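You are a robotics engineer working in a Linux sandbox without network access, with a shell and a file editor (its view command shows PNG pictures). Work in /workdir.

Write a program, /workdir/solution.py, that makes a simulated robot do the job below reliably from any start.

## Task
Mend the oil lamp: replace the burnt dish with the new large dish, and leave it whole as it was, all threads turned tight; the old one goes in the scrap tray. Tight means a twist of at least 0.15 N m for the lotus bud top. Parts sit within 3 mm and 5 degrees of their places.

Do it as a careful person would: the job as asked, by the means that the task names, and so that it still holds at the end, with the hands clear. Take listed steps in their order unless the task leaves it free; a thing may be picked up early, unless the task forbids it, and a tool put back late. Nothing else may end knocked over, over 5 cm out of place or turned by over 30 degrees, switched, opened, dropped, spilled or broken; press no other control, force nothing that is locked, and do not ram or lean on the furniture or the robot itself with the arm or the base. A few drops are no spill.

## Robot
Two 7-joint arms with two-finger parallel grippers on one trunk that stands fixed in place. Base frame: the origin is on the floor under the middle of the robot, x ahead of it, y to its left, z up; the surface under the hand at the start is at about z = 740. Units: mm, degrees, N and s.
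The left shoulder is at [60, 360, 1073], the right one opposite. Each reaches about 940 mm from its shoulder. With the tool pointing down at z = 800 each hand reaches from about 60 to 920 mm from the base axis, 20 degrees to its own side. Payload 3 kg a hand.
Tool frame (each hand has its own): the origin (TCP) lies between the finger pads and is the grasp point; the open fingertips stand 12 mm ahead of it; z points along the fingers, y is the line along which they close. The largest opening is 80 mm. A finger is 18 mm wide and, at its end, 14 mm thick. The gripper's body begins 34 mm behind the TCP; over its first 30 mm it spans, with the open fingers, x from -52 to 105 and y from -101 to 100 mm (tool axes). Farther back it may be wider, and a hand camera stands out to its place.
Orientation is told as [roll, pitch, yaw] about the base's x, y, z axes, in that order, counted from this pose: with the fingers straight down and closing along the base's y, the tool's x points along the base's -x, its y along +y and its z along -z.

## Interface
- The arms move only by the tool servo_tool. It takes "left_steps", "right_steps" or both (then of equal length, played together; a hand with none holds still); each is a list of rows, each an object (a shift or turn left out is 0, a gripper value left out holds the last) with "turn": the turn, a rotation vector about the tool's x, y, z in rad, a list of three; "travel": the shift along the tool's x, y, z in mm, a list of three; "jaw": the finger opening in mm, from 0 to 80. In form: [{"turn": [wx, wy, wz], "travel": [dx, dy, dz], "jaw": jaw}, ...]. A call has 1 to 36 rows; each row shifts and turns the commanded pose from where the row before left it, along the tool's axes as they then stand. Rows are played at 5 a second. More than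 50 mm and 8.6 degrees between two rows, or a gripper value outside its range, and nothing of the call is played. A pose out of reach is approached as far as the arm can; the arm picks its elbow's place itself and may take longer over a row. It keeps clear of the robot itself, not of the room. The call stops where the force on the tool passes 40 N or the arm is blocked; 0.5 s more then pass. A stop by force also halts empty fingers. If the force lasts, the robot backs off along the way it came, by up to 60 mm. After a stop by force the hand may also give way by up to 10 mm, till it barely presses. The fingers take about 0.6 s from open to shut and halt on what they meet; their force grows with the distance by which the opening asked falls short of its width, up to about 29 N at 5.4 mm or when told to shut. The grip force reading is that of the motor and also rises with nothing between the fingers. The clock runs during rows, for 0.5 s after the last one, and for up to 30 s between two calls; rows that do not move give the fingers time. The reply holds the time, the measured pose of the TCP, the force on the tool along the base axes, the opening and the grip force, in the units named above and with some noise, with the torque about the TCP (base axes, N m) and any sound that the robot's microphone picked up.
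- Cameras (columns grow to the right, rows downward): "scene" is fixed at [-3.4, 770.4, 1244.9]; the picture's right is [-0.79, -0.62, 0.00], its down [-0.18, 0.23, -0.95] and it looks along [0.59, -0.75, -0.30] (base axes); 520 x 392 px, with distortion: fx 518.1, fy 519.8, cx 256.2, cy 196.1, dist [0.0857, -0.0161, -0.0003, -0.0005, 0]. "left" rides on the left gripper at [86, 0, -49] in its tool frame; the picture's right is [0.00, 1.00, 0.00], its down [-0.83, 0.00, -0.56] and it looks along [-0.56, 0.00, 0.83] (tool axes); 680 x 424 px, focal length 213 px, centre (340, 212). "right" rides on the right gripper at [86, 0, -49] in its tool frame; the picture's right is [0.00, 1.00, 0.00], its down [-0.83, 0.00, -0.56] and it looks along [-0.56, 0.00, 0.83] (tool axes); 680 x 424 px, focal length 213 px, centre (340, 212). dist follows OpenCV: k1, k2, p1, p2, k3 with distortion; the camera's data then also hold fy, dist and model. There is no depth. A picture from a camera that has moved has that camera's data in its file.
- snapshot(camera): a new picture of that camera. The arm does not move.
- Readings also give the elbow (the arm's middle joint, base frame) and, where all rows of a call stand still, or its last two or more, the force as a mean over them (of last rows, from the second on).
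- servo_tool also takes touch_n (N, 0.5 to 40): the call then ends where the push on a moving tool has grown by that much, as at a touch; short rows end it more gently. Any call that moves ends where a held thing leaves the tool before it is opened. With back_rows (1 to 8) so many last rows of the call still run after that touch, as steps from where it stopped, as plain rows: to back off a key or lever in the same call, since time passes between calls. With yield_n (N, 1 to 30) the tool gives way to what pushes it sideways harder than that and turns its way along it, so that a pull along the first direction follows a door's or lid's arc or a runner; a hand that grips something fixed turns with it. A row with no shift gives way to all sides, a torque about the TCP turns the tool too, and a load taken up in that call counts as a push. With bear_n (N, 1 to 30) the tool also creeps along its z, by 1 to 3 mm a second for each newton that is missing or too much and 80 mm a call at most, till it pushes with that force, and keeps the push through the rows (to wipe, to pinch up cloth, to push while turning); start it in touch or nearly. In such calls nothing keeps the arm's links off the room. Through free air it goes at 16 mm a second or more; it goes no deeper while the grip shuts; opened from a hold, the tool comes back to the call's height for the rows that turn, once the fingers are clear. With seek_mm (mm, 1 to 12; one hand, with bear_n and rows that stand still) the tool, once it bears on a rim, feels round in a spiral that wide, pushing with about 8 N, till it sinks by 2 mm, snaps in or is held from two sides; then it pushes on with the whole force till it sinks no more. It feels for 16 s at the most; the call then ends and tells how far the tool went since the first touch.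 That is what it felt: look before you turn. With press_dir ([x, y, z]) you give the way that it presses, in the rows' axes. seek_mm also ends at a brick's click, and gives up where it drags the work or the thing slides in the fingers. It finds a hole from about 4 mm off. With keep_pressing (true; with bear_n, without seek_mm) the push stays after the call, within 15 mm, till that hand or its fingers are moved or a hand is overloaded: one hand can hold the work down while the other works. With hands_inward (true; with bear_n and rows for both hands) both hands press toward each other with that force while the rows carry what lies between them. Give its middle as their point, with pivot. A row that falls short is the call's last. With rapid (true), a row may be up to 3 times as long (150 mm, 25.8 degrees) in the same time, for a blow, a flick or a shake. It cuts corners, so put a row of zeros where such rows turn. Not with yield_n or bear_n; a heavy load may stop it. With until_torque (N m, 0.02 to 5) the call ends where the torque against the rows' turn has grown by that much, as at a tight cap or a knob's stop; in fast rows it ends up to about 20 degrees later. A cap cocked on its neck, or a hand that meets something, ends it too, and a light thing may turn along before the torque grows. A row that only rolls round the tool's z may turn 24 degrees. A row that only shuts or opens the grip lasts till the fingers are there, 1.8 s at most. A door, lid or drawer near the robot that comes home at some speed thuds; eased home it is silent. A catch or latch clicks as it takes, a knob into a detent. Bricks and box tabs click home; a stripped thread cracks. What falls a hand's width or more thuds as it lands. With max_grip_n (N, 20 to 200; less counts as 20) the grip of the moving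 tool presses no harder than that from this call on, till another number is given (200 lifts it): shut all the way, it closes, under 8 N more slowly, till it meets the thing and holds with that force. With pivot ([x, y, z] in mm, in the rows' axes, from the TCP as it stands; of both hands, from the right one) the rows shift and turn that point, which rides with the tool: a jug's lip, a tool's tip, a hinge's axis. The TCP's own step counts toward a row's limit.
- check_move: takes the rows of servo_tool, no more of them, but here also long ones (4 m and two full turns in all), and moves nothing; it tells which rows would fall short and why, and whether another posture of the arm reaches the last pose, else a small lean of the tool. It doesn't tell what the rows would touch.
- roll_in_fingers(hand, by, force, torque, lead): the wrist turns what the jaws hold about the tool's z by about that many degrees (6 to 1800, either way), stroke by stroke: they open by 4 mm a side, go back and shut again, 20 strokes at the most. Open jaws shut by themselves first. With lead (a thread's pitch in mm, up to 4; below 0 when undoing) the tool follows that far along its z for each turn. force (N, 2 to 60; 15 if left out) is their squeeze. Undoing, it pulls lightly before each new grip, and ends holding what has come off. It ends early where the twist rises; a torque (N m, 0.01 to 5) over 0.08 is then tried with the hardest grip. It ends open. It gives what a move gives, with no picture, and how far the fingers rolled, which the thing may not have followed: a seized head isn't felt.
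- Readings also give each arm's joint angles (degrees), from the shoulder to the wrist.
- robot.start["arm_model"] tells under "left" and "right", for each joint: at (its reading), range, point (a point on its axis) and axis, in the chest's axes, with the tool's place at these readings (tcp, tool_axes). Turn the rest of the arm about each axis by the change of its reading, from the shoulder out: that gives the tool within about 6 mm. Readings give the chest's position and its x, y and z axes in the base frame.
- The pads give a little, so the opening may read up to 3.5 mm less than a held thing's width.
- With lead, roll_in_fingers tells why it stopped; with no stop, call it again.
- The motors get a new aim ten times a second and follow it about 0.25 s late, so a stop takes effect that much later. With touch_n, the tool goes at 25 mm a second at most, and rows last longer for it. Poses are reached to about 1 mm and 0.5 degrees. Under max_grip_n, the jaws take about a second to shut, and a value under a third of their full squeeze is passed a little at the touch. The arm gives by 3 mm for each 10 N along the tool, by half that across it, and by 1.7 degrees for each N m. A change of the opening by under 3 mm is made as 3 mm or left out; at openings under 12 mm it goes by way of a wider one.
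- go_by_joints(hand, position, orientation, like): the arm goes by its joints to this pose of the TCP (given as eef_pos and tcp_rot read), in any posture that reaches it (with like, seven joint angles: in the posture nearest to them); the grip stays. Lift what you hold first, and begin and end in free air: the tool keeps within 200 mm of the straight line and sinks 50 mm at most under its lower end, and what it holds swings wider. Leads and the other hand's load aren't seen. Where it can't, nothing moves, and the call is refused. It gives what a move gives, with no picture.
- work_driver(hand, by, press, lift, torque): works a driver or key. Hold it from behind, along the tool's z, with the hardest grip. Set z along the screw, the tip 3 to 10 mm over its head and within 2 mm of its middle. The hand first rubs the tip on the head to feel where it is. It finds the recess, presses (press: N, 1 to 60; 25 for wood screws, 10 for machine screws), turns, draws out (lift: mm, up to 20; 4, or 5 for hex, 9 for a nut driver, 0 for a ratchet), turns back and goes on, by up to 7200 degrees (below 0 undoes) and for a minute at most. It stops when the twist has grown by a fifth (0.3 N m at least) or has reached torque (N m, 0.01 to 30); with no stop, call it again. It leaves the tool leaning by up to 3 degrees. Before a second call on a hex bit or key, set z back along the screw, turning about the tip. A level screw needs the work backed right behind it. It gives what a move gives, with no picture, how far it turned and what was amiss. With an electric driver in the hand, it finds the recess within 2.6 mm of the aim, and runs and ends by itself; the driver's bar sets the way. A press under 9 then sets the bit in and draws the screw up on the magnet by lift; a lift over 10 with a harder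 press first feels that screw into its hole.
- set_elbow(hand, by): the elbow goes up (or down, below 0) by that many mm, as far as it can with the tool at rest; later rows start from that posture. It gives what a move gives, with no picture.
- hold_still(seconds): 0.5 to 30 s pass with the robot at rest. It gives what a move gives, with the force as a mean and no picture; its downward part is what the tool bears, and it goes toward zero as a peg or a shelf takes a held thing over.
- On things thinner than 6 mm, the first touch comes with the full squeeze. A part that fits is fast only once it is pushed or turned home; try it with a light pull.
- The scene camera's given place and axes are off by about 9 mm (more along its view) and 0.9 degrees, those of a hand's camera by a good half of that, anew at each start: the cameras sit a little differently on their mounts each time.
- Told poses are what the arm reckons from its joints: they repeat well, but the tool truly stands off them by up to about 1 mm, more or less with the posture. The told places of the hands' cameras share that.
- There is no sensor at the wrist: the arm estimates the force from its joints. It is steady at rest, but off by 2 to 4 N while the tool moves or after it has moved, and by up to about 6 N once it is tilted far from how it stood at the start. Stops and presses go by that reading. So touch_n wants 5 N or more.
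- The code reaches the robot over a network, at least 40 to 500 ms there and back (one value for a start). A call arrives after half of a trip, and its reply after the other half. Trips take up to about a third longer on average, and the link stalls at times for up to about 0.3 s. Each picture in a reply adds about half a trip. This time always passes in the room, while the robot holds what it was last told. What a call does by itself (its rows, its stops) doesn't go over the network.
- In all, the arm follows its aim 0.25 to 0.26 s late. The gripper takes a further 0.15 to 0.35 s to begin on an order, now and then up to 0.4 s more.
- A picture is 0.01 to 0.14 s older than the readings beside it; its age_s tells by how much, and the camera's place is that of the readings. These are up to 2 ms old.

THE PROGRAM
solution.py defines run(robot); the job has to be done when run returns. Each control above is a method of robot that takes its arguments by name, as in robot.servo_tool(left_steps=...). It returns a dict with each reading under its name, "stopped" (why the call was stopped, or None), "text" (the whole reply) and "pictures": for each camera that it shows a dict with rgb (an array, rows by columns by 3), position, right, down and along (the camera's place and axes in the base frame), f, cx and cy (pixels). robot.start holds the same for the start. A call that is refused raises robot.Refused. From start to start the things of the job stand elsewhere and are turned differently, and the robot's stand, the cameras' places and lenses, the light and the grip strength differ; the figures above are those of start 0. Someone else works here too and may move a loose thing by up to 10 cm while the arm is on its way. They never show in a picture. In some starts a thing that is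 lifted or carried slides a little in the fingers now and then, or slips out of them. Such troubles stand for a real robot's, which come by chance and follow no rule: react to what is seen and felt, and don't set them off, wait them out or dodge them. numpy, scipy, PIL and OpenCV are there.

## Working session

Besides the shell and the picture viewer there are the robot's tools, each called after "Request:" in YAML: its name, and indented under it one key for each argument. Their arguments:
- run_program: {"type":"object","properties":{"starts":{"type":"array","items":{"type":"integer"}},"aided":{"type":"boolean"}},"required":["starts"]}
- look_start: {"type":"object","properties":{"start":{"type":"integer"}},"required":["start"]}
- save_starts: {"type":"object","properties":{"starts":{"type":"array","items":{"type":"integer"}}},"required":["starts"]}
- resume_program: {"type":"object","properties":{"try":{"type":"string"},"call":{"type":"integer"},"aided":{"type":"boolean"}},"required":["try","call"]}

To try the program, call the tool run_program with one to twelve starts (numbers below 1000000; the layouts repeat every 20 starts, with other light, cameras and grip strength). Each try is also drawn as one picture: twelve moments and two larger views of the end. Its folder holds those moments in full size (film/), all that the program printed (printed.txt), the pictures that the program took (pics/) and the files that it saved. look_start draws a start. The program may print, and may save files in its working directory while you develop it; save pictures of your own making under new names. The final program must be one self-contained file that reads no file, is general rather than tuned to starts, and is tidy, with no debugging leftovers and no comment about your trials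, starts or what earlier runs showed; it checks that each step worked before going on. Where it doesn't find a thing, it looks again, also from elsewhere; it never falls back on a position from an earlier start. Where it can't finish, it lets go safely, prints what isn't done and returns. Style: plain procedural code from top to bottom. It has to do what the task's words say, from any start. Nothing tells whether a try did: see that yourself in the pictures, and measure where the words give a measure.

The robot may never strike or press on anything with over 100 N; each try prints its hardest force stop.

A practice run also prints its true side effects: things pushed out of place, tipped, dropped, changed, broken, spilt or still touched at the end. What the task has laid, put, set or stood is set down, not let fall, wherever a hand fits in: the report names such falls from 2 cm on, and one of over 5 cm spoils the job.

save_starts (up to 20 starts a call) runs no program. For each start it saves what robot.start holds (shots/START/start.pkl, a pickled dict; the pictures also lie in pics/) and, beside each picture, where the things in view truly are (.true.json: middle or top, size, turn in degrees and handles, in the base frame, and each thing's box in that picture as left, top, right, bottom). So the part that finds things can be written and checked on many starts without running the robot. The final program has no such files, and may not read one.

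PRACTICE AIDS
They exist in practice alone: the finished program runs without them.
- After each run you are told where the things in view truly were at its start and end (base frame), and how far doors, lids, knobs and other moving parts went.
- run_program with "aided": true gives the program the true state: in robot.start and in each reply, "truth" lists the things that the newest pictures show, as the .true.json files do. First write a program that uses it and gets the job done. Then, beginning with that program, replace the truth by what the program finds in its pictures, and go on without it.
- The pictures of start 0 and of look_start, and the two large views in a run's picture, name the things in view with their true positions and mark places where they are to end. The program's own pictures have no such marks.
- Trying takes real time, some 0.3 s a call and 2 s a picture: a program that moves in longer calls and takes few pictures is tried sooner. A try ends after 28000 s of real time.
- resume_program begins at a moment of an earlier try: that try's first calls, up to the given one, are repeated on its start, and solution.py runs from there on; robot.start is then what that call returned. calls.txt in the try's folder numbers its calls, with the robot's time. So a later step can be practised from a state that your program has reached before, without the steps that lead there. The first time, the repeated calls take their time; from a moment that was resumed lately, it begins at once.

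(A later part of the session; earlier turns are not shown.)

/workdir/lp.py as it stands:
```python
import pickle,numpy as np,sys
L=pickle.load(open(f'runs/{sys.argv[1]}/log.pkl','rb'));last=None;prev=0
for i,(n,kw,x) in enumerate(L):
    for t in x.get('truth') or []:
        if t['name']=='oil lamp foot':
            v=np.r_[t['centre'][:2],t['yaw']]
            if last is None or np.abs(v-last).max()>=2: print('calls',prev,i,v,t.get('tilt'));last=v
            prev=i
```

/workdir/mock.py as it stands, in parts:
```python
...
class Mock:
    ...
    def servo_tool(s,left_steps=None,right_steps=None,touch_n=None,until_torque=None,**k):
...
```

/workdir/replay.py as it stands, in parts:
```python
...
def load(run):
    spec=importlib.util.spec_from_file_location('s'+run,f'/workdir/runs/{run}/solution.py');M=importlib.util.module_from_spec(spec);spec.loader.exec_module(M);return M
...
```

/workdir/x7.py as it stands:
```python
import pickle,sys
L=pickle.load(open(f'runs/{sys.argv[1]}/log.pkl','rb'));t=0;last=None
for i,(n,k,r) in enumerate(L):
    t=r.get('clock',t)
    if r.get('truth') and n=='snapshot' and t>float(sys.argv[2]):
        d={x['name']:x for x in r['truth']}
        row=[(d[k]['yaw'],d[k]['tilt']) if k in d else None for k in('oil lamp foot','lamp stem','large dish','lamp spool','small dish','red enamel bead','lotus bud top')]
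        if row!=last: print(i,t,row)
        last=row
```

```bash
cd /workdir && cat > x13.py <<'E'
import pickle,sys,numpy as np
L=pickle.load(open(f'runs/{sys.argv[1]}/log.pkl','rb'))
a,b=int(sys.argv[2]),int(sys.argv[3])
for i,(n,kw,r) in enumerate(L):
    if a<=i<=b:
        t={x['name']:x for x in r.get('truth') or []}
        f=t.get('oil lamp foot');bd=t.get(sys.argv[4] if len(sys.argv)>4 else 'red enamel bead')
        print(i,n,{k:(len(v) if k=='left_steps' else v) for k,v in kw.items() if k not in('press_dir',)},r.get('clock'),r.get('left_eef_pos'),r.get('left_wrist_force'),r.get('left_finger_gap'),f and (f['centre'],f['yaw'],f['tilt']),bd and (bd['centre'],bd['yaw'],bd['tilt']))
E
grep -n "does not go down" -B8 -A3 runs/029_start149/out.txt | cut -c1-170; python lp.py 029_start149; python lp.py 029_start155;python lp.py 029_start147; grep -n "does not go down" -B8 -A4 runs/029_start146/out.txt | cut -c1-170; head -5 runs/029_start149/calls.txt
```

```text
118- 379.7   hold  s0.49/0.69 fit err [-1.0, -0.8, -0.1] yaw 0.6 tilt 0.0/9 | kept err [-1.0, -0.8, -2.4] yaw 0.6 tilt 0.0/9 gap 26.9
119- 379.7   locate lamp True s0.71 err [-1.1, 0.9, -0.0] yaw -3.7 tilt 0.0/0
120- 383.1   feel True 897.9 [372.9, 164.5, 933.2] [-0.7, -0.5, 2.7]
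121- 383.1   STOP stopped in row 3 (left hand): it sank and bears again, or is held from two sides; the commanded pose is now the measured one
122- 389.3   feel True 897.9 [371.6, 163.2, 918.6] [1.3, -0.8, -0.3]
123- 390.5   feel True 897.9 [371.6, 163.2, 918.4] [0.9, -0.1, 0.1]
124- 391.6   feel True 897.9 [371.6, 163.2, 918.4] [0.0, 0.0, 1.0]
125- 392.8   feel True 897.9 [371.7, 163.2, 918.4] [0.3, -0.3, 1.2]
126: 392.8 put_on_rod RAISED the bead does not go down the rod
127- 392.8   choose [559.9, 59.9, 754.9] b251 l0 room 79
128- 396.5   hold  s0.69/0.71 fit err [-190.5, 103.2, 149.8] yaw -3.9 tilt 16.7/9 | kept err [-1.7, -0.3, -3.0] yaw 0.5 tilt 0.0/9 gap 26.9
129- 401.4   feel True 740.0 [560.1, 59.7, 753.4] [0.4, -0.5, -0.2]
calls 0 0 [376. 163. 120.] 0
calls 113 114 [371. 164. 123.] 1
calls 114 115 [373. 165. 123.] 0
calls 324 325 [373. 165. 121.] 0
calls 331 332 [374. 165. 116.] 0
calls 0 0 [380. 130. 100.] 0
calls 31 32 [381. 132. 102.] 0
calls 0 0 [576. 184.  79.] 0
calls 311 312 [576. 181.  77.] 0
74- 249.9   choose [425.3, 102.8, 832.9] b100 l40 room 92
75- 259.0   hold  s0.74/0.75 fit err [-0.5, 0.3, 0.6] yaw -0.2 tilt 0.1/1 | kept err [-1.1, -0.9, 0.2] yaw -0.2 tilt 0.1/1 gap 23.0
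76- 259.0   locate lamp True s0.56 err [-0.5, 2.0, 0.0] yaw 0.4 tilt 0.0/0
77- 264.9   feel True 824.9 [425.2, 102.1, 929.3] [-0.5, -2.2, -0.9]
78- 266.1   feel True 824.9 [425.5, 101.9, 929.3] [2.4, -2.6, -1.6]
79- 267.3   feel True 824.9 [425.5, 101.9, 929.1] [-0.3, -0.8, 1.2]
80- 268.6   feel True 824.9 [425.3, 101.8, 928.9] [-1.2, -0.2, 1.6]
81- 270.0   feel True 824.9 [425.2, 102.3, 928.6] [-0.4, 0.4, -1.0]
82: 270.0 put_on_rod RAISED the large dish does not go down the rod
83- 270.0   choose [560.0, -39.8, 763.9] b119 l40 room 172
84- 273.0   hold  s0.75/0.56 fit err [-198.5, 4.4, 140.5] yaw -15.3 tilt 1.5/2 | kept err [-1.0, -0.9, -1.5] yaw -0.5 tilt 0.0/2 gap 23.0
85- 278.0   feel True 740.0 [560.1, -40.4, 762.8] [-2.2, -0.4, -0.5]
86- 280.1 LAID large dish table call 163
1 3.9 s servo_tool
2 5.2 s servo_tool
3 5.3 s snapshot
4 7.5 s servo_tool
5 7.7 s snapshot
```

```bash
cd /workdir && python x13.py 029_start149 106 118 | cut -c1-260; sed -n 1,200p runs/029_start149/out.txt | sed -n 55,118p | cut -c1-150; python x7.py 029_start149 380
```

```text
106 check_move {'left_steps': 3} None None None None ([375.0, 163.0, 830.0], 120.0, 0) ([581.0, 100.0, 749.0], 110.0, 0)
107 servo_tool {'left_steps': 9} 192.1 [373.5, 164.0, 965.5] [2.3, -0.3, 0.8] 37.7 ([375.0, 163.0, 830.0], 120.0, 0) ([581.0, 100.0, 749.0], 110.0, 0)
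108 snapshot {'camera': 'left'} None None None None ([375.0, 163.0, 830.0], 120.0, 0) ([581.0, 100.0, 749.0], 110.0, 0)
109 servo_tool {'left_steps': 8} 194.6 [373.1, 164.2, 889.3] [1.4, -0.1, -0.3] 37.7 ([375.0, 163.0, 830.0], 120.0, 0) ([581.0, 100.0, 749.0], 110.0, 0)
110 servo_tool {'left_steps': 10, 'touch_n': 12} 197.2 [373.6, 164.0, 855.0] [1.9, -0.8, 1.1] 37.7 ([375.0, 163.0, 830.0], 120.0, 0) ([581.0, 100.0, 749.0], 110.0, 0)
111 snapshot {'camera': 'left'} None None None None ([375.0, 163.0, 830.0], 120.0, 0) ([581.0, 100.0, 749.0], 110.0, 0)
112 servo_tool {'left_steps': 2} 198.8 [374.6, 163.9, 855.1] [2.8, -0.9, 2.6] 37.7 ([375.0, 163.0, 830.0], 120.0, 0) ([581.0, 100.0, 749.0], 110.0, 0)
113 servo_tool {'left_steps': 1} 200.3 [374.6, 163.8, 855.2] [3.2, -1.1, 2.8] 23.0 ([375.0, 163.0, 830.0], 120.0, 0) ([581.0, 100.0, 749.0], 110.0, 0)
114 servo_tool {'left_steps': 7} 201.9 [370.4, 162.8, 908.0] [2.4, -0.4, -16.0] 5.5 ([371.0, 164.0, 833.0], 123.0, 1) ([581.0, 100.0, 749.0], 110.0, 0)
115 servo_tool {'left_steps': 9, 'touch_n': 5} 203.2 [372.2, 163.7, 905.5] [0.3, 0.3, -0.6] 5.8 ([373.0, 165.0, 830.0], 123.0, 0) ([581.0, 100.0, 749.0], 110.0, 0)
116 servo_tool {'left_steps': 1} 204.4 [372.3, 163.7, 905.6] [1.9, -1.3, 0.4] 39.6 ([373.0, 165.0, 830.0], 123.0, 0) ([581.0, 100.0, 749.0], 110.0, 0)
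117 servo_tool {'left_steps': 10} 207.0 [421.0, 352.9, 1039.4] [1.9, -1.5, -0.4] 39.6 ([373.0, 165.0, 830.0], 123.0, 0) ([581.0, 100.0, 749.0], 110.0, 0)
118 snapshot {'camera': 'left'} None None None None ([373.0, 165.0, 830.0], 123.0, 0) ([581.0, 100.0, 749.0], 110.0, 0)
 211.4   fallen spool 3 4 s0.00 None [([373.0, 164.0, 850.0], 0)]
 211.4   choose [374.7, 163.7, 854.5] b261 l40 room 109
 213.8   locate lamp True s0.74 err [-1.0, 0.1, -0.0] yaw 0.5 tilt 0.0/0
 218.9   feel False 854.5 [372.5, 164.6, 854.3] [2.1, -0.8, 1.6]
 218.9   locate lamp True s0.68 err [-0.7, 0.2, -0.0] yaw 0.3 tilt 0.0/0
 222.6 took spool call 130
 222.6 found spool False call 130
 222.6   choose [439.9, 299.8, 757.5] b265 l40 room 167
 225.7   hold  s0.79/0.79 fit err [-0.6, -0.2, -0.4] yaw 0.1 tilt 0.0/0 | kept err [-0.3, 0.9, 0.0] yaw 0.1 tilt 0.0/0 gap 23.0
 230.7   feel True 740.0 [441.0, 299.1, 757.5] [3.5, 0.2, 0.4]
 234.4   locate spool True s0.75 err [-1.3, -0.0, 0.0] yaw -1.0 tilt 0.0/0
 234.4 LAID spool table call 139
 234.4   choose [372.3, 165.2, 836.0] b261 l40 room 92
 237.5   locate lamp True s0.72 err [-1.0, 0.3, -0.0] yaw 0.7 tilt 0.0/0
 242.8   feel False 836.0 [371.2, 165.1, 835.7] [2.4, 0.7, 1.2]
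 242.8   locate lamp True s0.73 err [-0.4, 0.2, -0.0] yaw 0.1 tilt 0.0/0
 247.8 took burnt dish call 148
 247.8   choose [401.3, -160.7, 770.9] b285 l40 room 166
 250.0   hold  s0.79/0.79 fit err [-0.6, -0.0, -0.5] yaw 0.3 tilt 0.5/0 | kept err [-0.3, 0.3, -1.3] yaw 0.3 tilt 0.8/0 gap 22.8
 250.0   locate tray True s0.67 err [2.2, 1.5, 0.0] yaw 0.2 tilt 0.0/None
 257.4   feel True 740.0 [401.5, -160.7, 771.5] [2.8, -0.7, -2.2]
 261.1   locate burnt dish True s0.85 err [-1.4, 0.8, 0.0] yaw -0.4 tilt 0.0/0
 261.1 LAID burnt dish tray call 157
 261.1   choose [585.0, -114.5, 764.0] b86 l40 room 242
 271.3   locate large dish True s0.77 err [0.1, 0.9, 0.0] yaw 0.2 tilt 0.0/0
 275.7   feel False 764.0 [584.4, -113.8, 763.2] [1.7, -1.1, -0.1]
 275.7   locate large dish True s0.72 err [-0.1, 0.7, 0.0] yaw 0.5 tilt 0.0/0
 277.5 took large dish call 165
 277.5   choose [372.6, 165.2, 832.3] b106 l40 room 90
 283.3   hold  s0.67/0.70 fit err [-0.4, 1.1, 1.0] yaw -0.2 tilt 0.4/3 | kept err [-0.9, -0.4, 0.9] yaw -0.2 tilt 0.6/3 gap 23.0
 283.3   locate lamp True s0.63 err [-0.4, 1.9, -0.0] yaw 0.1 tilt 0.0/0
 288.4   feel True 824.3 [373.3, 165.4, 944.7] [-0.1, -0.2, -2.7]
 304.2   feel True 824.3 [373.6, 165.2, 833.6] [-0.5, -0.5, 0.7]
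 309.3   sits True s0.72 err [0.1, 2.5, 0.0] yaw 0.3 tilt 0.0/0 rel -3.9
 309.3 PUT large dish call 176
 311.0   UNWIND [-6.1, -12.7, 0.6, 123.1, 0.2, 69.8, -5.6] None
 313.9   choose [439.7, 299.0, 757.5] b268 l40 room 164
 319.5   locate spool True s0.75 err [-1.5, -0.1, 0.0] yaw -1.0 tilt 0.0/0
 323.8   feel False 757.5 [441.0, 298.3, 757.3] [1.2, 0.7, 0.0]
 323.8   locate spool True s0.81 err [-1.3, -0.2, 0.0] yaw -1.0 tilt 0.0/0
 326.3 took spool call 186
 326.3   choose [372.3, 164.9, 854.2] b261 l40 room 109
 329.1   hold  s0.75/0.76 fit err [-0.8, 0.1, -0.9] yaw -1.1 tilt 0.7/0 | kept err [-0.4, 0.5, -0.7] yaw -1.1 tilt 1.1/0 gap 22.8
 329.1   locate lamp True s0.65 err [-1.2, -0.1, -0.0] yaw -3.6 tilt 0.0/0
 338.1   feel True 846.2 [372.9, 164.2, 854.1] [2.1, -0.8, 0.4]
 340.3 PUT spool call 193
 340.3   choose [540.4, 220.8, 769.0] b275 l40 room 147
 343.6   locate small dish True s0.81 err [-0.9, 0.2, 0.0] yaw -0.5 tilt 0.0/0
 347.9   feel False 769.0 [540.6, 219.9, 769.5] [3.2, -1.2, 1.3]
 347.9   locate small dish True s0.78 err [-0.7, 0.4, 0.0] yaw -0.1 tilt 0.0/0
 350.6 took small dish call 201
 350.6   choose [372.0, 164.4, 892.5] b260 l40 room 144
 353.4   hold  s0.81/0.81 fit err [-0.5, -0.5, 0.2] yaw -0.2 tilt 0.0/0 | kept err [0.2, 0.4, -0.9] yaw -0.2 tilt 0.0/0 gap 22.8
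 353.4   locate lamp True s0.67 err [-1.4, -0.4, -0.0] yaw -3.6 tilt 0.0/0
 361.6   feel True 884.5 [372.1, 163.8, 892.3] [2.5, -0.4, -0.6]
 366.2   sits True s0.59 err [-2.1, -1.2, 0.0] yaw 0.8 tilt 0.0/0 rel -2.4
 366.2 PUT small dish call 210
 366.2   choose [579.2, 100.0, 754.5] b240 l0 room 82
 370.2   locate bead True s0.88 err [-2.0, 0.0, 0.0] yaw 0.0 tilt 0.0/0
 374.6   feel False 754.5 [579.0, 99.9, 754.8] [1.4, -1.2, -0.6]
 374.6   locate bead True s0.67 err [-1.9, -0.1, 0.0] yaw 0.0 tilt 0.0/0
 376.7 took bead call 217
 376.7   choose [372.5, 165.1, 905.9] b247 l0 room 157
 379.7   hold  s0.49/0.69 fit err [-1.0, -0.8, -0.1] yaw 0.6 tilt 0.0/9 | kept err [-1.0, -0.8, -2.4] yaw 0.6 tilt 0.0/9 gap 26.9
230 396.5 [(123.0, 0), (123.0, 0), (119.0, 0), (121.0, 0), (120.0, 0), (116.0, 9), (-69.0, 0)]
236 407.0 [(123.0, 0), (123.0, 0), (119.0, 0), (121.0, 0), (120.0, 0), (116.0, 0), (-69.0, 0)]
251 430.4 [(123.0, 0), (123.0, 0), (119.0, 0), (121.0, 0), (120.0, 0), (144.0, 3), (-69.0, 0)]
260 447.6 [(123.0, 0), (123.0, 0), (119.0, 0), (121.0, 0), (120.0, 0), (144.0, 0), (-69.0, 0)]
267 456.2 [(123.0, 0), (123.0, 0), (119.0, 0), (121.0, 0), (120.0, 0), (144.0, 0), (-98.0, 0)]
274 472.2 [(123.0, 0), (123.0, 0), (119.0, 0), (121.0, 0), (120.0, 0), (144.0, 0), (63.0, 0)]
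278 481.2 [(123.0, 0), (123.0, 0), (119.0, 0), (121.0, 0), (120.0, 0), (144.0, 0), (160.0, 0)]
282 490.7 [(123.0, 0), (123.0, 0), (119.0, 0), (121.0, 0), (120.0, 0), (144.0, 0), (-103.0, 0)]
286 499.9 [(123.0, 0), (123.0, 0), (119.0, 0), (121.0, 0), (120.0, 0), (144.0, 0), (-7.0, 0)]
290 509.2 [(123.0, 0), (123.0, 0), (119.0, 0), (121.0, 0), (120.0, 0), (144.0, 0), (91.0, 0)]
294 518.3 [(123.0, 0), (123.0, 0), (119.0, 0), (121.0, 0), (120.0, 0), (144.0, 0), (-172.0, 0)]
298 527.3 [(123.0, 0), (123.0, 0), (119.0, 0), (121.0, 0), (120.0, 0), (144.0, 0), (-76.0, 0)]
302 536.7 [(123.0, 0), (123.0, 0), (119.0, 0), (121.0, 0), (120.0, 0), (144.0, 0), (22.0, 0)]
309 545.9 [(122.0, 0), (122.0, 0), (119.0, 0), (120.0, 0), (119.0, 0), (143.0, 0), (-140.0, 0)]
316 553.4 [(122.0, 0), (122.0, 0), (119.0, 0), (120.0, 0), (119.0, 0), (143.0, 0), (-145.0, 0)]
323 561.0 [(122.0, 0), (122.0, 0), (119.0, 0), (120.0, 0), (119.0, 0), (143.0, 0), (-150.0, 0)]
330 568.6 [(121.0, 0), (121.0, 0), (118.0, 0), (119.0, 0), (118.0, 0), (142.0, 0), (-155.0, 0)]
337 576.9 [(116.0, 0), (116.0, 0), (113.0, 0), (114.0, 0), (113.0, 0), (137.0, 0), (-161.0, 0)]
```

```bash
cd /workdir && python x13.py 029_start149 218 229 | cut -c1-260; python x13.py 029_start146 148 158 "large dish"| cut -c1-260; python x13.py 029_start147 258 270 | cut -c1-260; sed -n 220,226p runs/029_start149/calls.txt
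```

```text
218 check_move {'left_steps': 3} None None None None ([373.0, 165.0, 830.0], 123.0, 0) ([580.0, 100.0, 749.0], 110.0, 0)
219 servo_tool {'left_steps': 11} 379.7 [372.5, 164.6, 964.9] [1.8, -1.2, 1.1] 26.9 ([373.0, 165.0, 830.0], 123.0, 0) ([374.0, 166.0, 961.0], 111.0, 9)
220 snapshot {'camera': 'left'} None None None None ([373.0, 165.0, 830.0], 123.0, 0) ([374.0, 166.0, 961.0], 111.0, 9)
221 servo_tool {'left_steps': 3} 381.5 [372.1, 164.9, 943.5] [1.4, -1.4, -0.2] 26.9 ([373.0, 165.0, 830.0], 123.0, 0) ([374.0, 166.0, 940.0], 111.0, 9)
222 servo_tool {'left_steps': 14, 'touch_n': 6} 383.1 [372.9, 164.5, 933.2] [-0.7, -0.5, 2.7] 26.9 ([373.0, 165.0, 830.0], 123.0, 0) ([375.0, 166.0, 930.0], 111.0, 9)
223 servo_tool {'left_steps': 3, 'bear_n': 4, 'seek_mm': 2} 388.3 [371.6, 163.4, 919.2] [0.4, -0.7, -0.7] 26.9 ([373.0, 165.0, 830.0], 123.0, 0) ([373.0, 164.0, 916.0], 111.0, 9)
224 servo_tool {'left_steps': 7, 'touch_n': 6} 389.3 [371.6, 163.2, 918.6] [1.3, -0.8, -0.3] 26.9 ([373.0, 165.0, 830.0], 123.0, 0) ([373.0, 164.0, 915.0], 111.0, 9)
225 servo_tool {'left_steps': 6, 'touch_n': 9} 390.5 [371.6, 163.2, 918.4] [0.9, -0.1, 0.1] 26.9 ([373.0, 165.0, 830.0], 123.0, 0) ([373.0, 164.0, 915.0], 111.0, 9)
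226 servo_tool {'left_steps': 6, 'touch_n': 12} 391.6 [371.6, 163.2, 918.4] [0.0, 0.0, 1.0] 26.9 ([373.0, 165.0, 830.0], 123.0, 0) ([373.0, 164.0, 915.0], 111.0, 9)
227 servo_tool {'left_steps': 6, 'touch_n': 15} 392.8 [371.7, 163.2, 918.4] [0.3, -0.3, 1.2] 26.9 ([373.0, 165.0, 830.0], 123.0, 0) ([373.0, 164.0, 915.0], 111.0, 8)
228 check_move {'left_steps': 3} None None None None ([373.0, 165.0, 830.0], 123.0, 0) ([373.0, 164.0, 915.0], 111.0, 9)
229 servo_tool {'left_steps': 12} 396.5 [560.2, 60.0, 815.1] [1.9, -1.7, -1.8] 26.9 ([373.0, 165.0, 830.0], 123.0, 0) ([562.0, 61.0, 812.0], 116.0, 9)
148 servo_tool {'left_steps': 36} 257.9 [361.1, -35.1, 975.4] [-0.9, 1.3, -1.0] 23.0 ([425.0, 102.0, 830.0], 124.0, 0) ([355.0, -35.0, 966.0], -91.0, 6)
149 servo_tool {'left_steps': 2} 259.0 [361.6, -35.2, 966.1] [-1.7, -1.3, -1.8] 23.0 ([425.0, 102.0, 830.0], 124.0, 0) ([357.0, -34.0, 956.0], -91.0, 1)
150 snapshot {'camera': 'left'} None None None None ([425.0, 102.0, 830.0], 124.0, 0) ([356.0, -34.0, 956.0], -91.0, 1)
151 servo_tool {'left_steps': 8} 262.8 [424.8, 102.1, 953.2] [-0.5, 0.6, -0.2] 23.0 ([425.0, 102.0, 830.0], 124.0, 0) ([419.0, 103.0, 943.0], -92.0, 1)
152 servo_tool {'left_steps': 30, 'touch_n': 6} 264.9 [425.2, 102.1, 929.3] [-0.5, -2.2, -0.9] 23.0 ([425.0, 102.0, 830.0], 124.0, 0) ([419.0, 103.0, 920.0], -91.0, 1)
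153 servo_tool {'left_steps': 30, 'touch_n': 9} 266.1 [425.5, 101.9, 929.3] [2.4, -2.6, -1.6] 22.8 ([425.0, 102.0, 830.0], 124.0, 0) ([420.0, 103.0, 920.0], -92.0, 2)
154 servo_tool {'left_steps': 30, 'touch_n': 12} 267.3 [425.5, 101.9, 929.1] [-0.3, -0.8, 1.2] 22.8 ([425.0, 102.0, 830.0], 124.0, 0) ([420.0, 103.0, 920.0], -91.0, 2)
155 servo_tool {'left_steps': 30, 'touch_n': 15} 268.6 [425.3, 101.8, 928.9] [-1.2, -0.2, 1.6] 22.8 ([425.0, 102.0, 830.0], 124.0, 0) ([419.0, 103.0, 920.0], -91.0, 2)
156 servo_tool {'left_steps': 30, 'touch_n': 18} 270.0 [425.2, 102.3, 928.6] [-0.4, 0.4, -1.0] 23.0 ([425.0, 102.0, 830.0], 124.0, 0) ([420.0, 103.0, 920.0], -91.0, 1)
157 check_move {'left_steps': 3} None None None None ([425.0, 102.0, 830.0], 124.0, 0) ([420.0, 103.0, 920.0], -91.0, 1)
158 servo_tool {'left_steps': 11} 273.0 [559.8, -39.7, 824.3] [0.0, -0.7, -1.1] 23.0 ([425.0, 102.0, 830.0], 124.0, 0) ([554.0, -40.0, 816.0], -76.0, 2)
258 snapshot {'camera': 'left'} None None None None ([576.0, 183.0, 830.0], 80.0, 0) ([575.0, 178.0, 960.0], 79.0, 6)
259 check_move {'left_steps': 3} None None None None ([576.0, 183.0, 830.0], 80.0, 0) ([575.0, 178.0, 960.0], 79.0, 6)
260 servo_tool {'left_steps': 3} 562.0 [572.2, 180.2, 964.4] [0.8, -0.4, -0.3] 27.4 ([576.0, 183.0, 830.0], 80.0, 0) ([574.0, 182.0, 960.0], 79.0, 6)
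261 snapshot {'camera': 'left'} None None None None ([576.0, 183.0, 830.0], 80.0, 0) ([574.0, 181.0, 960.0], 79.0, 6)
262 servo_tool {'left_steps': 3} 564.1 [572.9, 181.3, 942.9] [-1.3, 1.2, -0.6] 27.4 ([576.0, 183.0, 830.0], 80.0, 0) ([575.0, 183.0, 939.0], 79.0, 7)
263 servo_tool {'left_steps': 14, 'touch_n': 6} 566.4 [573.5, 181.6, 923.9] [0.6, 0.9, -0.2] 27.4 ([576.0, 183.0, 830.0], 80.0, 0) ([575.0, 183.0, 920.0], 79.0, 7)
264 servo_tool {'left_steps': 8, 'touch_n': 9} 568.0 [573.9, 181.8, 919.1] [1.4, 1.5, 2.5] 27.4 ([576.0, 183.0, 830.0], 80.0, 0) ([575.0, 183.0, 915.0], 79.0, 7)
265 servo_tool {'left_steps': 7, 'touch_n': 12} 569.5 [573.8, 181.6, 919.0] [0.8, 2.0, 1.7] 27.4 ([576.0, 183.0, 830.0], 80.0, 0) ([575.0, 183.0, 915.0], 79.0, 6)
266 servo_tool {'left_steps': 7, 'touch_n': 15} 571.1 [573.8, 181.6, 918.1] [0.6, 0.9, -1.0] 27.4 ([576.0, 183.0, 830.0], 80.0, 0) ([575.0, 183.0, 915.0], 79.0, 6)
267 servo_tool {'left_steps': 6, 'touch_n': 18} 572.7 [573.7, 181.9, 917.4] [0.9, 1.0, -0.4] 27.4 ([576.0, 183.0, 830.0], 80.0, 0) ([575.0, 183.0, 915.0], 79.0, 3)
268 check_move {'left_steps': 3} None None None None ([576.0, 183.0, 830.0], 80.0, 0) ([575.0, 183.0, 915.0], 79.0, 3)
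269 servo_tool {'left_steps': 11} 576.5 [418.3, 179.5, 815.9] [-0.2, 1.5, 1.0] 27.4 ([576.0, 183.0, 830.0], 80.0, 0) ([420.0, 181.0, 814.0], 73.0, 3)
270 snapshot {'camera': 'left'} None None None None ([576.0, 183.0, 830.0], 80.0, 0) ([420.0, 181.0, 814.0], 73.0, 3)
220 379.8 s snapshot
221 381.5 s servo_tool
222 383.1 s servo_tool
223 388.3 s servo_tool
224 389.3 s servo_tool
225 390.5 s servo_tool
226 391.6 s servo_tool
```

```bash
cd /workdir && cat > exp2.py <<'E'
import numpy as np
from scipy.spatial.transform import Rotation as Rot
def run(robot):
    now = robot.start
    def show(tag, r):
        t={x['name']:x for x in r.get('truth') or []}
        print(tag, r['clock'], r['left_eef_pos'], r['left_wrist_force'], r['left_finger_gap'], (r.get('stopped') or '')[:70], [(k[:9], t[k]['centre'], t[k]['yaw'], t[k]['tilt']) for k in ('oil lamp foot','red enamel bead' if r['left_finger_gap']>25 else 'large dish') if k in t])
    show('start', now)
    z0 = now['left_eef_pos'][2]
    for w in (2, 3):
        R = Rot.from_euler('xyz', now['left_tcp_rot'], degrees=True).as_matrix() @ np.diag([-1, 1, -1])
        now = robot.servo_tool(left_steps=[{}] * 3, bear_n=4, seek_mm=w, press_dir=(R.T @ [0, 0, -1]).tolist())
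        show('seek', now)
        if now['left_eef_pos'][2] < z0 - 5: return
    now = robot.servo_tool(left_steps=[{'jaw': now['left_finger_gap'] + 4}, {}, {}])
    show('open', now)
E
cp exp2.py solution.py
```

```text
(no output)
```

Request:
resume_program:
  try: "029_start149"
  call: 224
  aided: true

```text
start 149: the program ran to its end; ended at 398 s after 3 calls; force stops 0; side effects: none; picture: runs/030_start149/film.png
truly, at the start (base frame, mm): oil lamp foot middle [376.0, 163.0, 830.0], turned 120.0 degrees; lamp stem middle [376.0, 163.0, 793.0], turned 120.0 degrees; large dish middle [590.0, -114.0, 754.0], turned 89.0 degrees; lamp spool middle [375.0, 163.0, 850.0], turned 120.0 degrees; small dish middle [379.0, 165.0, 877.0], turned 120.0 degrees; red enamel bead middle [376.0, 163.0, 900.0], turned 120.0 degrees; lotus bud top middle [376.0, 163.0, 929.0], turned 120.0 degrees; burnt dish middle [381.0, 166.0, 823.0], turned 120.0 degrees; scrap top [397.0, -163.0, 744.0], turned 110.0 degrees; red gift box right lid wing middle [569.0, 492.0, 741.0], turned to 0.0 degrees (shut 90.0, open 0.0); red gift box right back ear middle [485.0, 481.0, 741.0], turned to 0.0 degrees (shut 90.0, open 0.0); red gift box right inner wall middle [404.0, 408.0, 741.0], turned to 0.0 degrees (shut 90.0, open 0.0); red gift box right wall top middle [404.0, 440.0, 741.0], turned to 0.0 degrees (shut 90.0, open 0.0); red gift box right outer wall middle [404.0, 472.0, 741.0], turned to -0.0 degrees (shut 90.0, open 0.0); oil lamp leaflet middle [761.0, -5.0, 873.0], turned -89.0 degrees; scrap tray middle [397.0, -163.0, 755.0], turned 110.0 degrees
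truly, at the end (base frame, mm): oil lamp foot middle [373.0, 165.0, 830.0], turned 123.0 degrees; lamp stem middle [373.0, 165.0, 793.0], turned 123.0 degrees; large dish middle [378.0, 168.0, 823.0], turned 119.0 degrees; lamp spool middle [374.0, 164.0, 850.0], turned 121.0 degrees; small dish middle [376.0, 167.0, 877.0], turned 120.0 degrees; red enamel bead middle [374.0, 164.0, 900.0], turned 113.0 degrees; lotus bud top middle [299.0, 20.0, 760.0], turned -69.0 degrees; burnt dish middle [407.0, -158.0, 758.0], turned 122.0 degrees; scrap top [397.0, -163.0, 744.0], turned 110.0 degrees; red gift box right inner wall middle [404.0, 408.0, 741.0], turned to 0.0 degrees (shut 90.0, open 0.0); red gift box right wall top middle [404.0, 440.0, 741.0], turned to 0.0 degrees (shut 90.0, open 0.0); red gift box right outer wall middle [404.0, 472.0, 741.0], turned to -0.0 degrees (shut 90.0, open 0.0); red gift box right front ear middle [322.0, 481.0, 741.0], turned to -0.0 degrees (shut 90.0, open 0.0); scrap tray middle [397.0, -163.0, 755.0], turned 110.0 degrees; red gift box right back ear middle [485.0, 481.0, 741.0], turned to 0.0 degrees (shut 90.0, open 0.0); red gift box right lid wing middle [569.0, 492.0, 741.0], turned to 0.0 degrees (shut 90.0, open 0.0)
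truly, parts that move: red gift box right lid wing turns from 90 (shut) to 0 (open) degrees: 0 at the start, 0 to 0 on the way, 0 at the end; red gift box right back ear turns from 90 (shut) to 0 (open) degrees: 0 at the start, 0 to 0 on the way, 0 at the end; red gift box right inner wall turns from 90 (shut) to 0 (open) degrees: 0 at the start, 0 to 0 on the way, 0 at the end; red gift box right wall top turns from 90 (shut) to 0 (open) degrees: 0 at the start, 0 to 0 on the way, 0 at the end; red gift box right outer wall turns from 90 (shut) to 0 (open) degrees: -0 at the start, -0 to -0 on the way, -0 at the end; red gift box lid turns from 90 (shut) to 0 (open) degrees: -0 at the start, -0 to -0 on the way, -0 at the end; red gift box back wall turns from 90 (shut) to 0 (open) degrees: -0 at the start, -0 to -0 on the way, -0 at the end; red gift box right front ear turns from 90 (shut) to 0 (open) degrees: -0 at the start, -0 to -0 on the way, -0 at the end
start 389.3 [371.3, 163.1, 918.5] [1.3, -0.8, -0.3] 26.9 stopped in row 2 (left hand): the force on the tool changed by as much [('oil lamp ', [373.0, 165.0, 830.0], 123.0, 0), ('red ename', [373.0, 164.0, 915.0], 111.0, 9)]
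seek 392.9 [371.3, 163.1, 918.3] [0.7, -0.8, -0.5] 26.9 stopped in row 3 (left hand): it sank and bears again, or is held from [('oil lamp ', [373.0, 165.0, 830.0], 123.0, 0), ('red ename', [373.0, 164.0, 915.0], 111.0, 9)]
seek 396.7 [371.3, 163.1, 918.3] [1.1, -0.7, 0.9] 26.9 stopped in row 3 (left hand): it sank and bears again, or is held from [('oil lamp ', [373.0, 165.0, 830.0], 123.0, 0), ('red ename', [373.0, 164.0, 915.0], 111.0, 9)]
open 397.9 [371.3, 163.1, 918.3] [0.9, -0.1, 0.3] 31.0  [('oil lamp ', [373.0, 165.0, 830.0], 123.0, 0), ('red ename', [374.0, 164.0, 900.0], 113.0, 0)]
```

Request:
resume_program:
  try: "029_start146"
  call: 152
  aided: true

```text
start 146: the program ran to its end; ended at 274 s after 1 calls; force stops 0; side effects: ol dish is still touched; picture: runs/031_start146/film.png
truly, at the start (base frame, mm): oil lamp foot middle [425.0, 102.0, 830.0], turned 124.0 degrees; lamp stem middle [425.0, 102.0, 793.0], turned 124.0 degrees; large dish middle [562.0, -186.0, 754.0], turned 85.0 degrees; lamp spool middle [425.0, 102.0, 850.0], turned 124.0 degrees; small dish middle [429.0, 104.0, 877.0], turned 124.0 degrees; red enamel bead middle [425.0, 102.0, 900.0], turned 124.0 degrees; lotus bud top middle [425.0, 102.0, 929.0], turned 124.0 degrees; burnt dish middle [430.0, 105.0, 823.0], turned 124.0 degrees; scrap top [371.0, -200.0, 744.0], turned -90.0 degrees; scrap tray middle [371.0, -200.0, 755.0], turned -90.0 degrees; red gift box right lid wing middle [569.0, 442.0, 741.0], turned to 0.0 degrees (shut 90.0, open 0.0)
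truly, at the end (base frame, mm): oil lamp foot middle [425.0, 102.0, 830.0], turned 124.0 degrees; lamp stem middle [425.0, 102.0, 793.0], turned 124.0 degrees; large dish middle [420.0, 102.0, 873.0], turned -91.0 degrees; small dish middle [563.0, 224.0, 754.0], turned 150.0 degrees; lotus bud top middle [301.0, 20.0, 760.0], turned -64.0 degrees; burnt dish middle [380.0, -200.0, 758.0], turned 106.0 degrees; scrap top [371.0, -200.0, 744.0], turned -90.0 degrees; red gift box right inner wall middle [404.0, 358.0, 741.0], turned to 0.0 degrees (shut 90.0, open 0.0); red gift box right wall top middle [404.0, 390.0, 741.0], turned to 0.0 degrees (shut 90.0, open 0.0); scrap tray middle [371.0, -200.0, 755.0], turned -90.0 degrees; oil lamp leaflet middle [770.0, 50.0, 873.0], turned -92.0 degrees; red gift box right outer wall middle [404.0, 422.0, 741.0], turned to -0.0 degrees (shut 90.0, open 0.0); red gift box right back ear middle [485.0, 431.0, 741.0], turned to 0.0 degrees (shut 90.0, open 0.0); red gift box right front ear middle [322.0, 431.0, 741.0], turned to -0.0 degrees (shut 90.0, open 0.0); red gift box right lid wing middle [569.0, 442.0, 741.0], turned to 0.0 degrees (shut 90.0, open 0.0)
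truly, parts that move: red gift box right lid wing turns from 90 (shut) to 0 (open) degrees: 0 at the start, 0 to 0 on the way, 0 at the end; red gift box right back ear turns from 90 (shut) to 0 (open) degrees: 0 at the start, 0 to 0 on the way, 0 at the end; red gift box right inner wall turns from 90 (shut) to 0 (open) degrees: 0 at the start, 0 to 0 on the way, 0 at the end; red gift box right wall top turns from 90 (shut) to 0 (open) degrees: 0 at the start, 0 to 0 on the way, 0 at the end; red gift box right outer wall turns from 90 (shut) to 0 (open) degrees: -0 at the start, -0 to -0 on the way, -0 at the end; red gift box back wall turns from 90 (shut) to 0 (open) degrees: -0 at the start, -0 to -0 on the way, -0 at the end; red gift box right front ear turns from 90 (shut) to 0 (open) degrees: -0 at the start, -0 to -0 on the way, -0 at the end; red gift box lid turns from 90 (shut) to 0 (open) degrees: -0 at the start, -0 to -0 on the way, -0 at the end
start 264.9 [425.2, 102.1, 929.2] [-0.5, -2.2, -0.9] 23.0 stopped in row 8 (left hand): the force on the tool changed by as much [('oil lamp ', [425.0, 102.0, 830.0], 124.0, 0), ('large dis', [419.0, 103.0, 920.0], -91.0, 1)]
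seek 274.4 [425.5, 101.5, 882.4] [-1.4, -1.6, -0.9] 23.0  [('oil lamp ', [425.0, 102.0, 830.0], 124.0, 0), ('large dis', [420.0, 102.0, 873.0], -91.0, 1)]
```

Request:
resume_program:
  try: "029_start147"
  call: 264
  aided: true

```text
start 147: the program ran to its end; ended at 593 s after 2 calls; force stops 0; side effects: ol ball is still touched; picture: runs/032_start147/film.png
truly, at the start (base frame, mm): oil lamp foot middle [576.0, 184.0, 830.0], turned 79.0 degrees; lamp stem middle [576.0, 184.0, 793.0], turned 79.0 degrees; large dish middle [579.0, 28.0, 754.0], turned 98.0 degrees; lamp spool middle [576.0, 184.0, 850.0], turned 79.0 degrees; small dish middle [580.0, 183.0, 877.0], turned 79.0 degrees; red enamel bead middle [576.0, 184.0, 900.0], turned 79.0 degrees; lotus bud top middle [576.0, 184.0, 929.0], turned 79.0 degrees; burnt dish middle [582.0, 183.0, 823.0], turned 79.0 degrees; scrap top [371.0, -100.0, 744.0], turned -90.0 degrees; red gift box right lid wing middle [569.0, 542.0, 741.0], turned to 0.0 degrees (shut 90.0, open 0.0); red gift box right back ear middle [485.0, 531.0, 741.0], turned to 0.0 degrees (shut 90.0, open 0.0); red gift box right inner wall middle [404.0, 458.0, 741.0], turned to 0.0 degrees (shut 90.0, open 0.0); red gift box right wall top middle [404.0, 490.0, 741.0], turned to 0.0 degrees (shut 90.0, open 0.0); red gift box right outer wall middle [404.0, 522.0, 741.0], turned to -0.0 degrees (shut 90.0, open 0.0); oil lamp leaflet middle [805.0, 119.0, 873.0], turned -89.0 degrees; red gift box lid middle [568.0, 650.0, 741.0], turned to -0.0 degrees (shut 90.0, open 0.0)
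truly, at the end (base frame, mm): oil lamp foot middle [580.0, 179.0, 830.0], turned 79.0 degrees; lamp stem middle [580.0, 178.0, 793.0], turned 79.0 degrees; large dish middle [574.0, 176.0, 823.0], turned -66.0 degrees; lamp spool middle [580.0, 178.0, 850.0], turned 81.0 degrees; small dish middle [583.0, 178.0, 877.0], turned 78.0 degrees; red enamel bead middle [580.0, 179.0, 904.0], turned 79.0 degrees; lotus bud top middle [501.0, 341.0, 760.0], turned -72.0 degrees; burnt dish middle [375.0, -105.0, 758.0], turned 50.0 degrees; scrap top [371.0, -100.0, 744.0], turned -90.0 degrees; oil lamp leaflet middle [805.0, 119.0, 873.0], turned -89.0 degrees; red gift box right inner wall middle [404.0, 458.0, 741.0], turned to 0.0 degrees (shut 90.0, open 0.0); scrap tray middle [371.0, -100.0, 755.0], turned -90.0 degrees; red gift box right wall top middle [404.0, 490.0, 741.0], turned to 0.0 degrees (shut 90.0, open 0.0); red gift box right lid wing middle [569.0, 542.0, 741.0], turned to 0.0 degrees (shut 90.0, open 0.0); red gift box right back ear middle [485.0, 531.0, 741.0], turned to 0.0 degrees (shut 90.0, open 0.0); red gift box right outer wall middle [404.0, 522.0, 741.0], turned to -0.0 degrees (shut 90.0, open 0.0)
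truly, parts that move: red gift box right lid wing turns from 90 (shut) to 0 (open) degrees: 0 at the start, 0 to 0 on the way, 0 at the end; red gift box right back ear turns from 90 (shut) to 0 (open) degrees: 0 at the start, 0 to 0 on the way, 0 at the end; red gift box right inner wall turns from 90 (shut) to 0 (open) degrees: 0 at the start, 0 to 0 on the way, 0 at the end; red gift box right wall top turns from 90 (shut) to 0 (open) degrees: 0 at the start, 0 to 0 on the way, 0 at the end; red gift box right outer wall turns from 90 (shut) to 0 (open) degrees: -0 at the start, -0 to -0 on the way, -0 at the end; red gift box lid turns from 90 (shut) to 0 (open) degrees: -0 at the start, -0 to -0 on the way, -0 at the end; red gift box back wall turns from 90 (shut) to 0 (open) degrees: -0 at the start, -0 to -0 on the way, -0 at the end; red gift box tuck flap turns from 90 (shut) to 0 (open) degrees: -0 at the start, -0 to -0 on the way, -0 at the end
start 568.0 [573.8, 181.8, 919.0] [1.4, 1.5, 2.5] 27.4 stopped in row 4 (left hand): the force on the tool changed by as much [('oil lamp ', [576.0, 183.0, 830.0], 80.0, 0), ('red ename', [575.0, 183.0, 915.0], 79.0, 7)]
seek 578.0 [574.4, 181.6, 915.3] [-0.9, -0.1, 1.2] 27.4 stopped in row 3 (left hand): it sank and bears again, or is held from [('oil lamp ', [576.0, 183.0, 830.0], 80.0, 0), ('red ename', [576.0, 183.0, 911.0], 79.0, 6)]
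seek 593.0 [578.0, 177.3, 908.0] [1.1, 1.2, 1.6] 27.4 stopped in row 3 (left hand): it sank and bears again, or is held from [('oil lamp ', [580.0, 179.0, 830.0], 79.0, 0), ('red ename', [580.0, 179.0, 904.0], 79.0, 5)]
```

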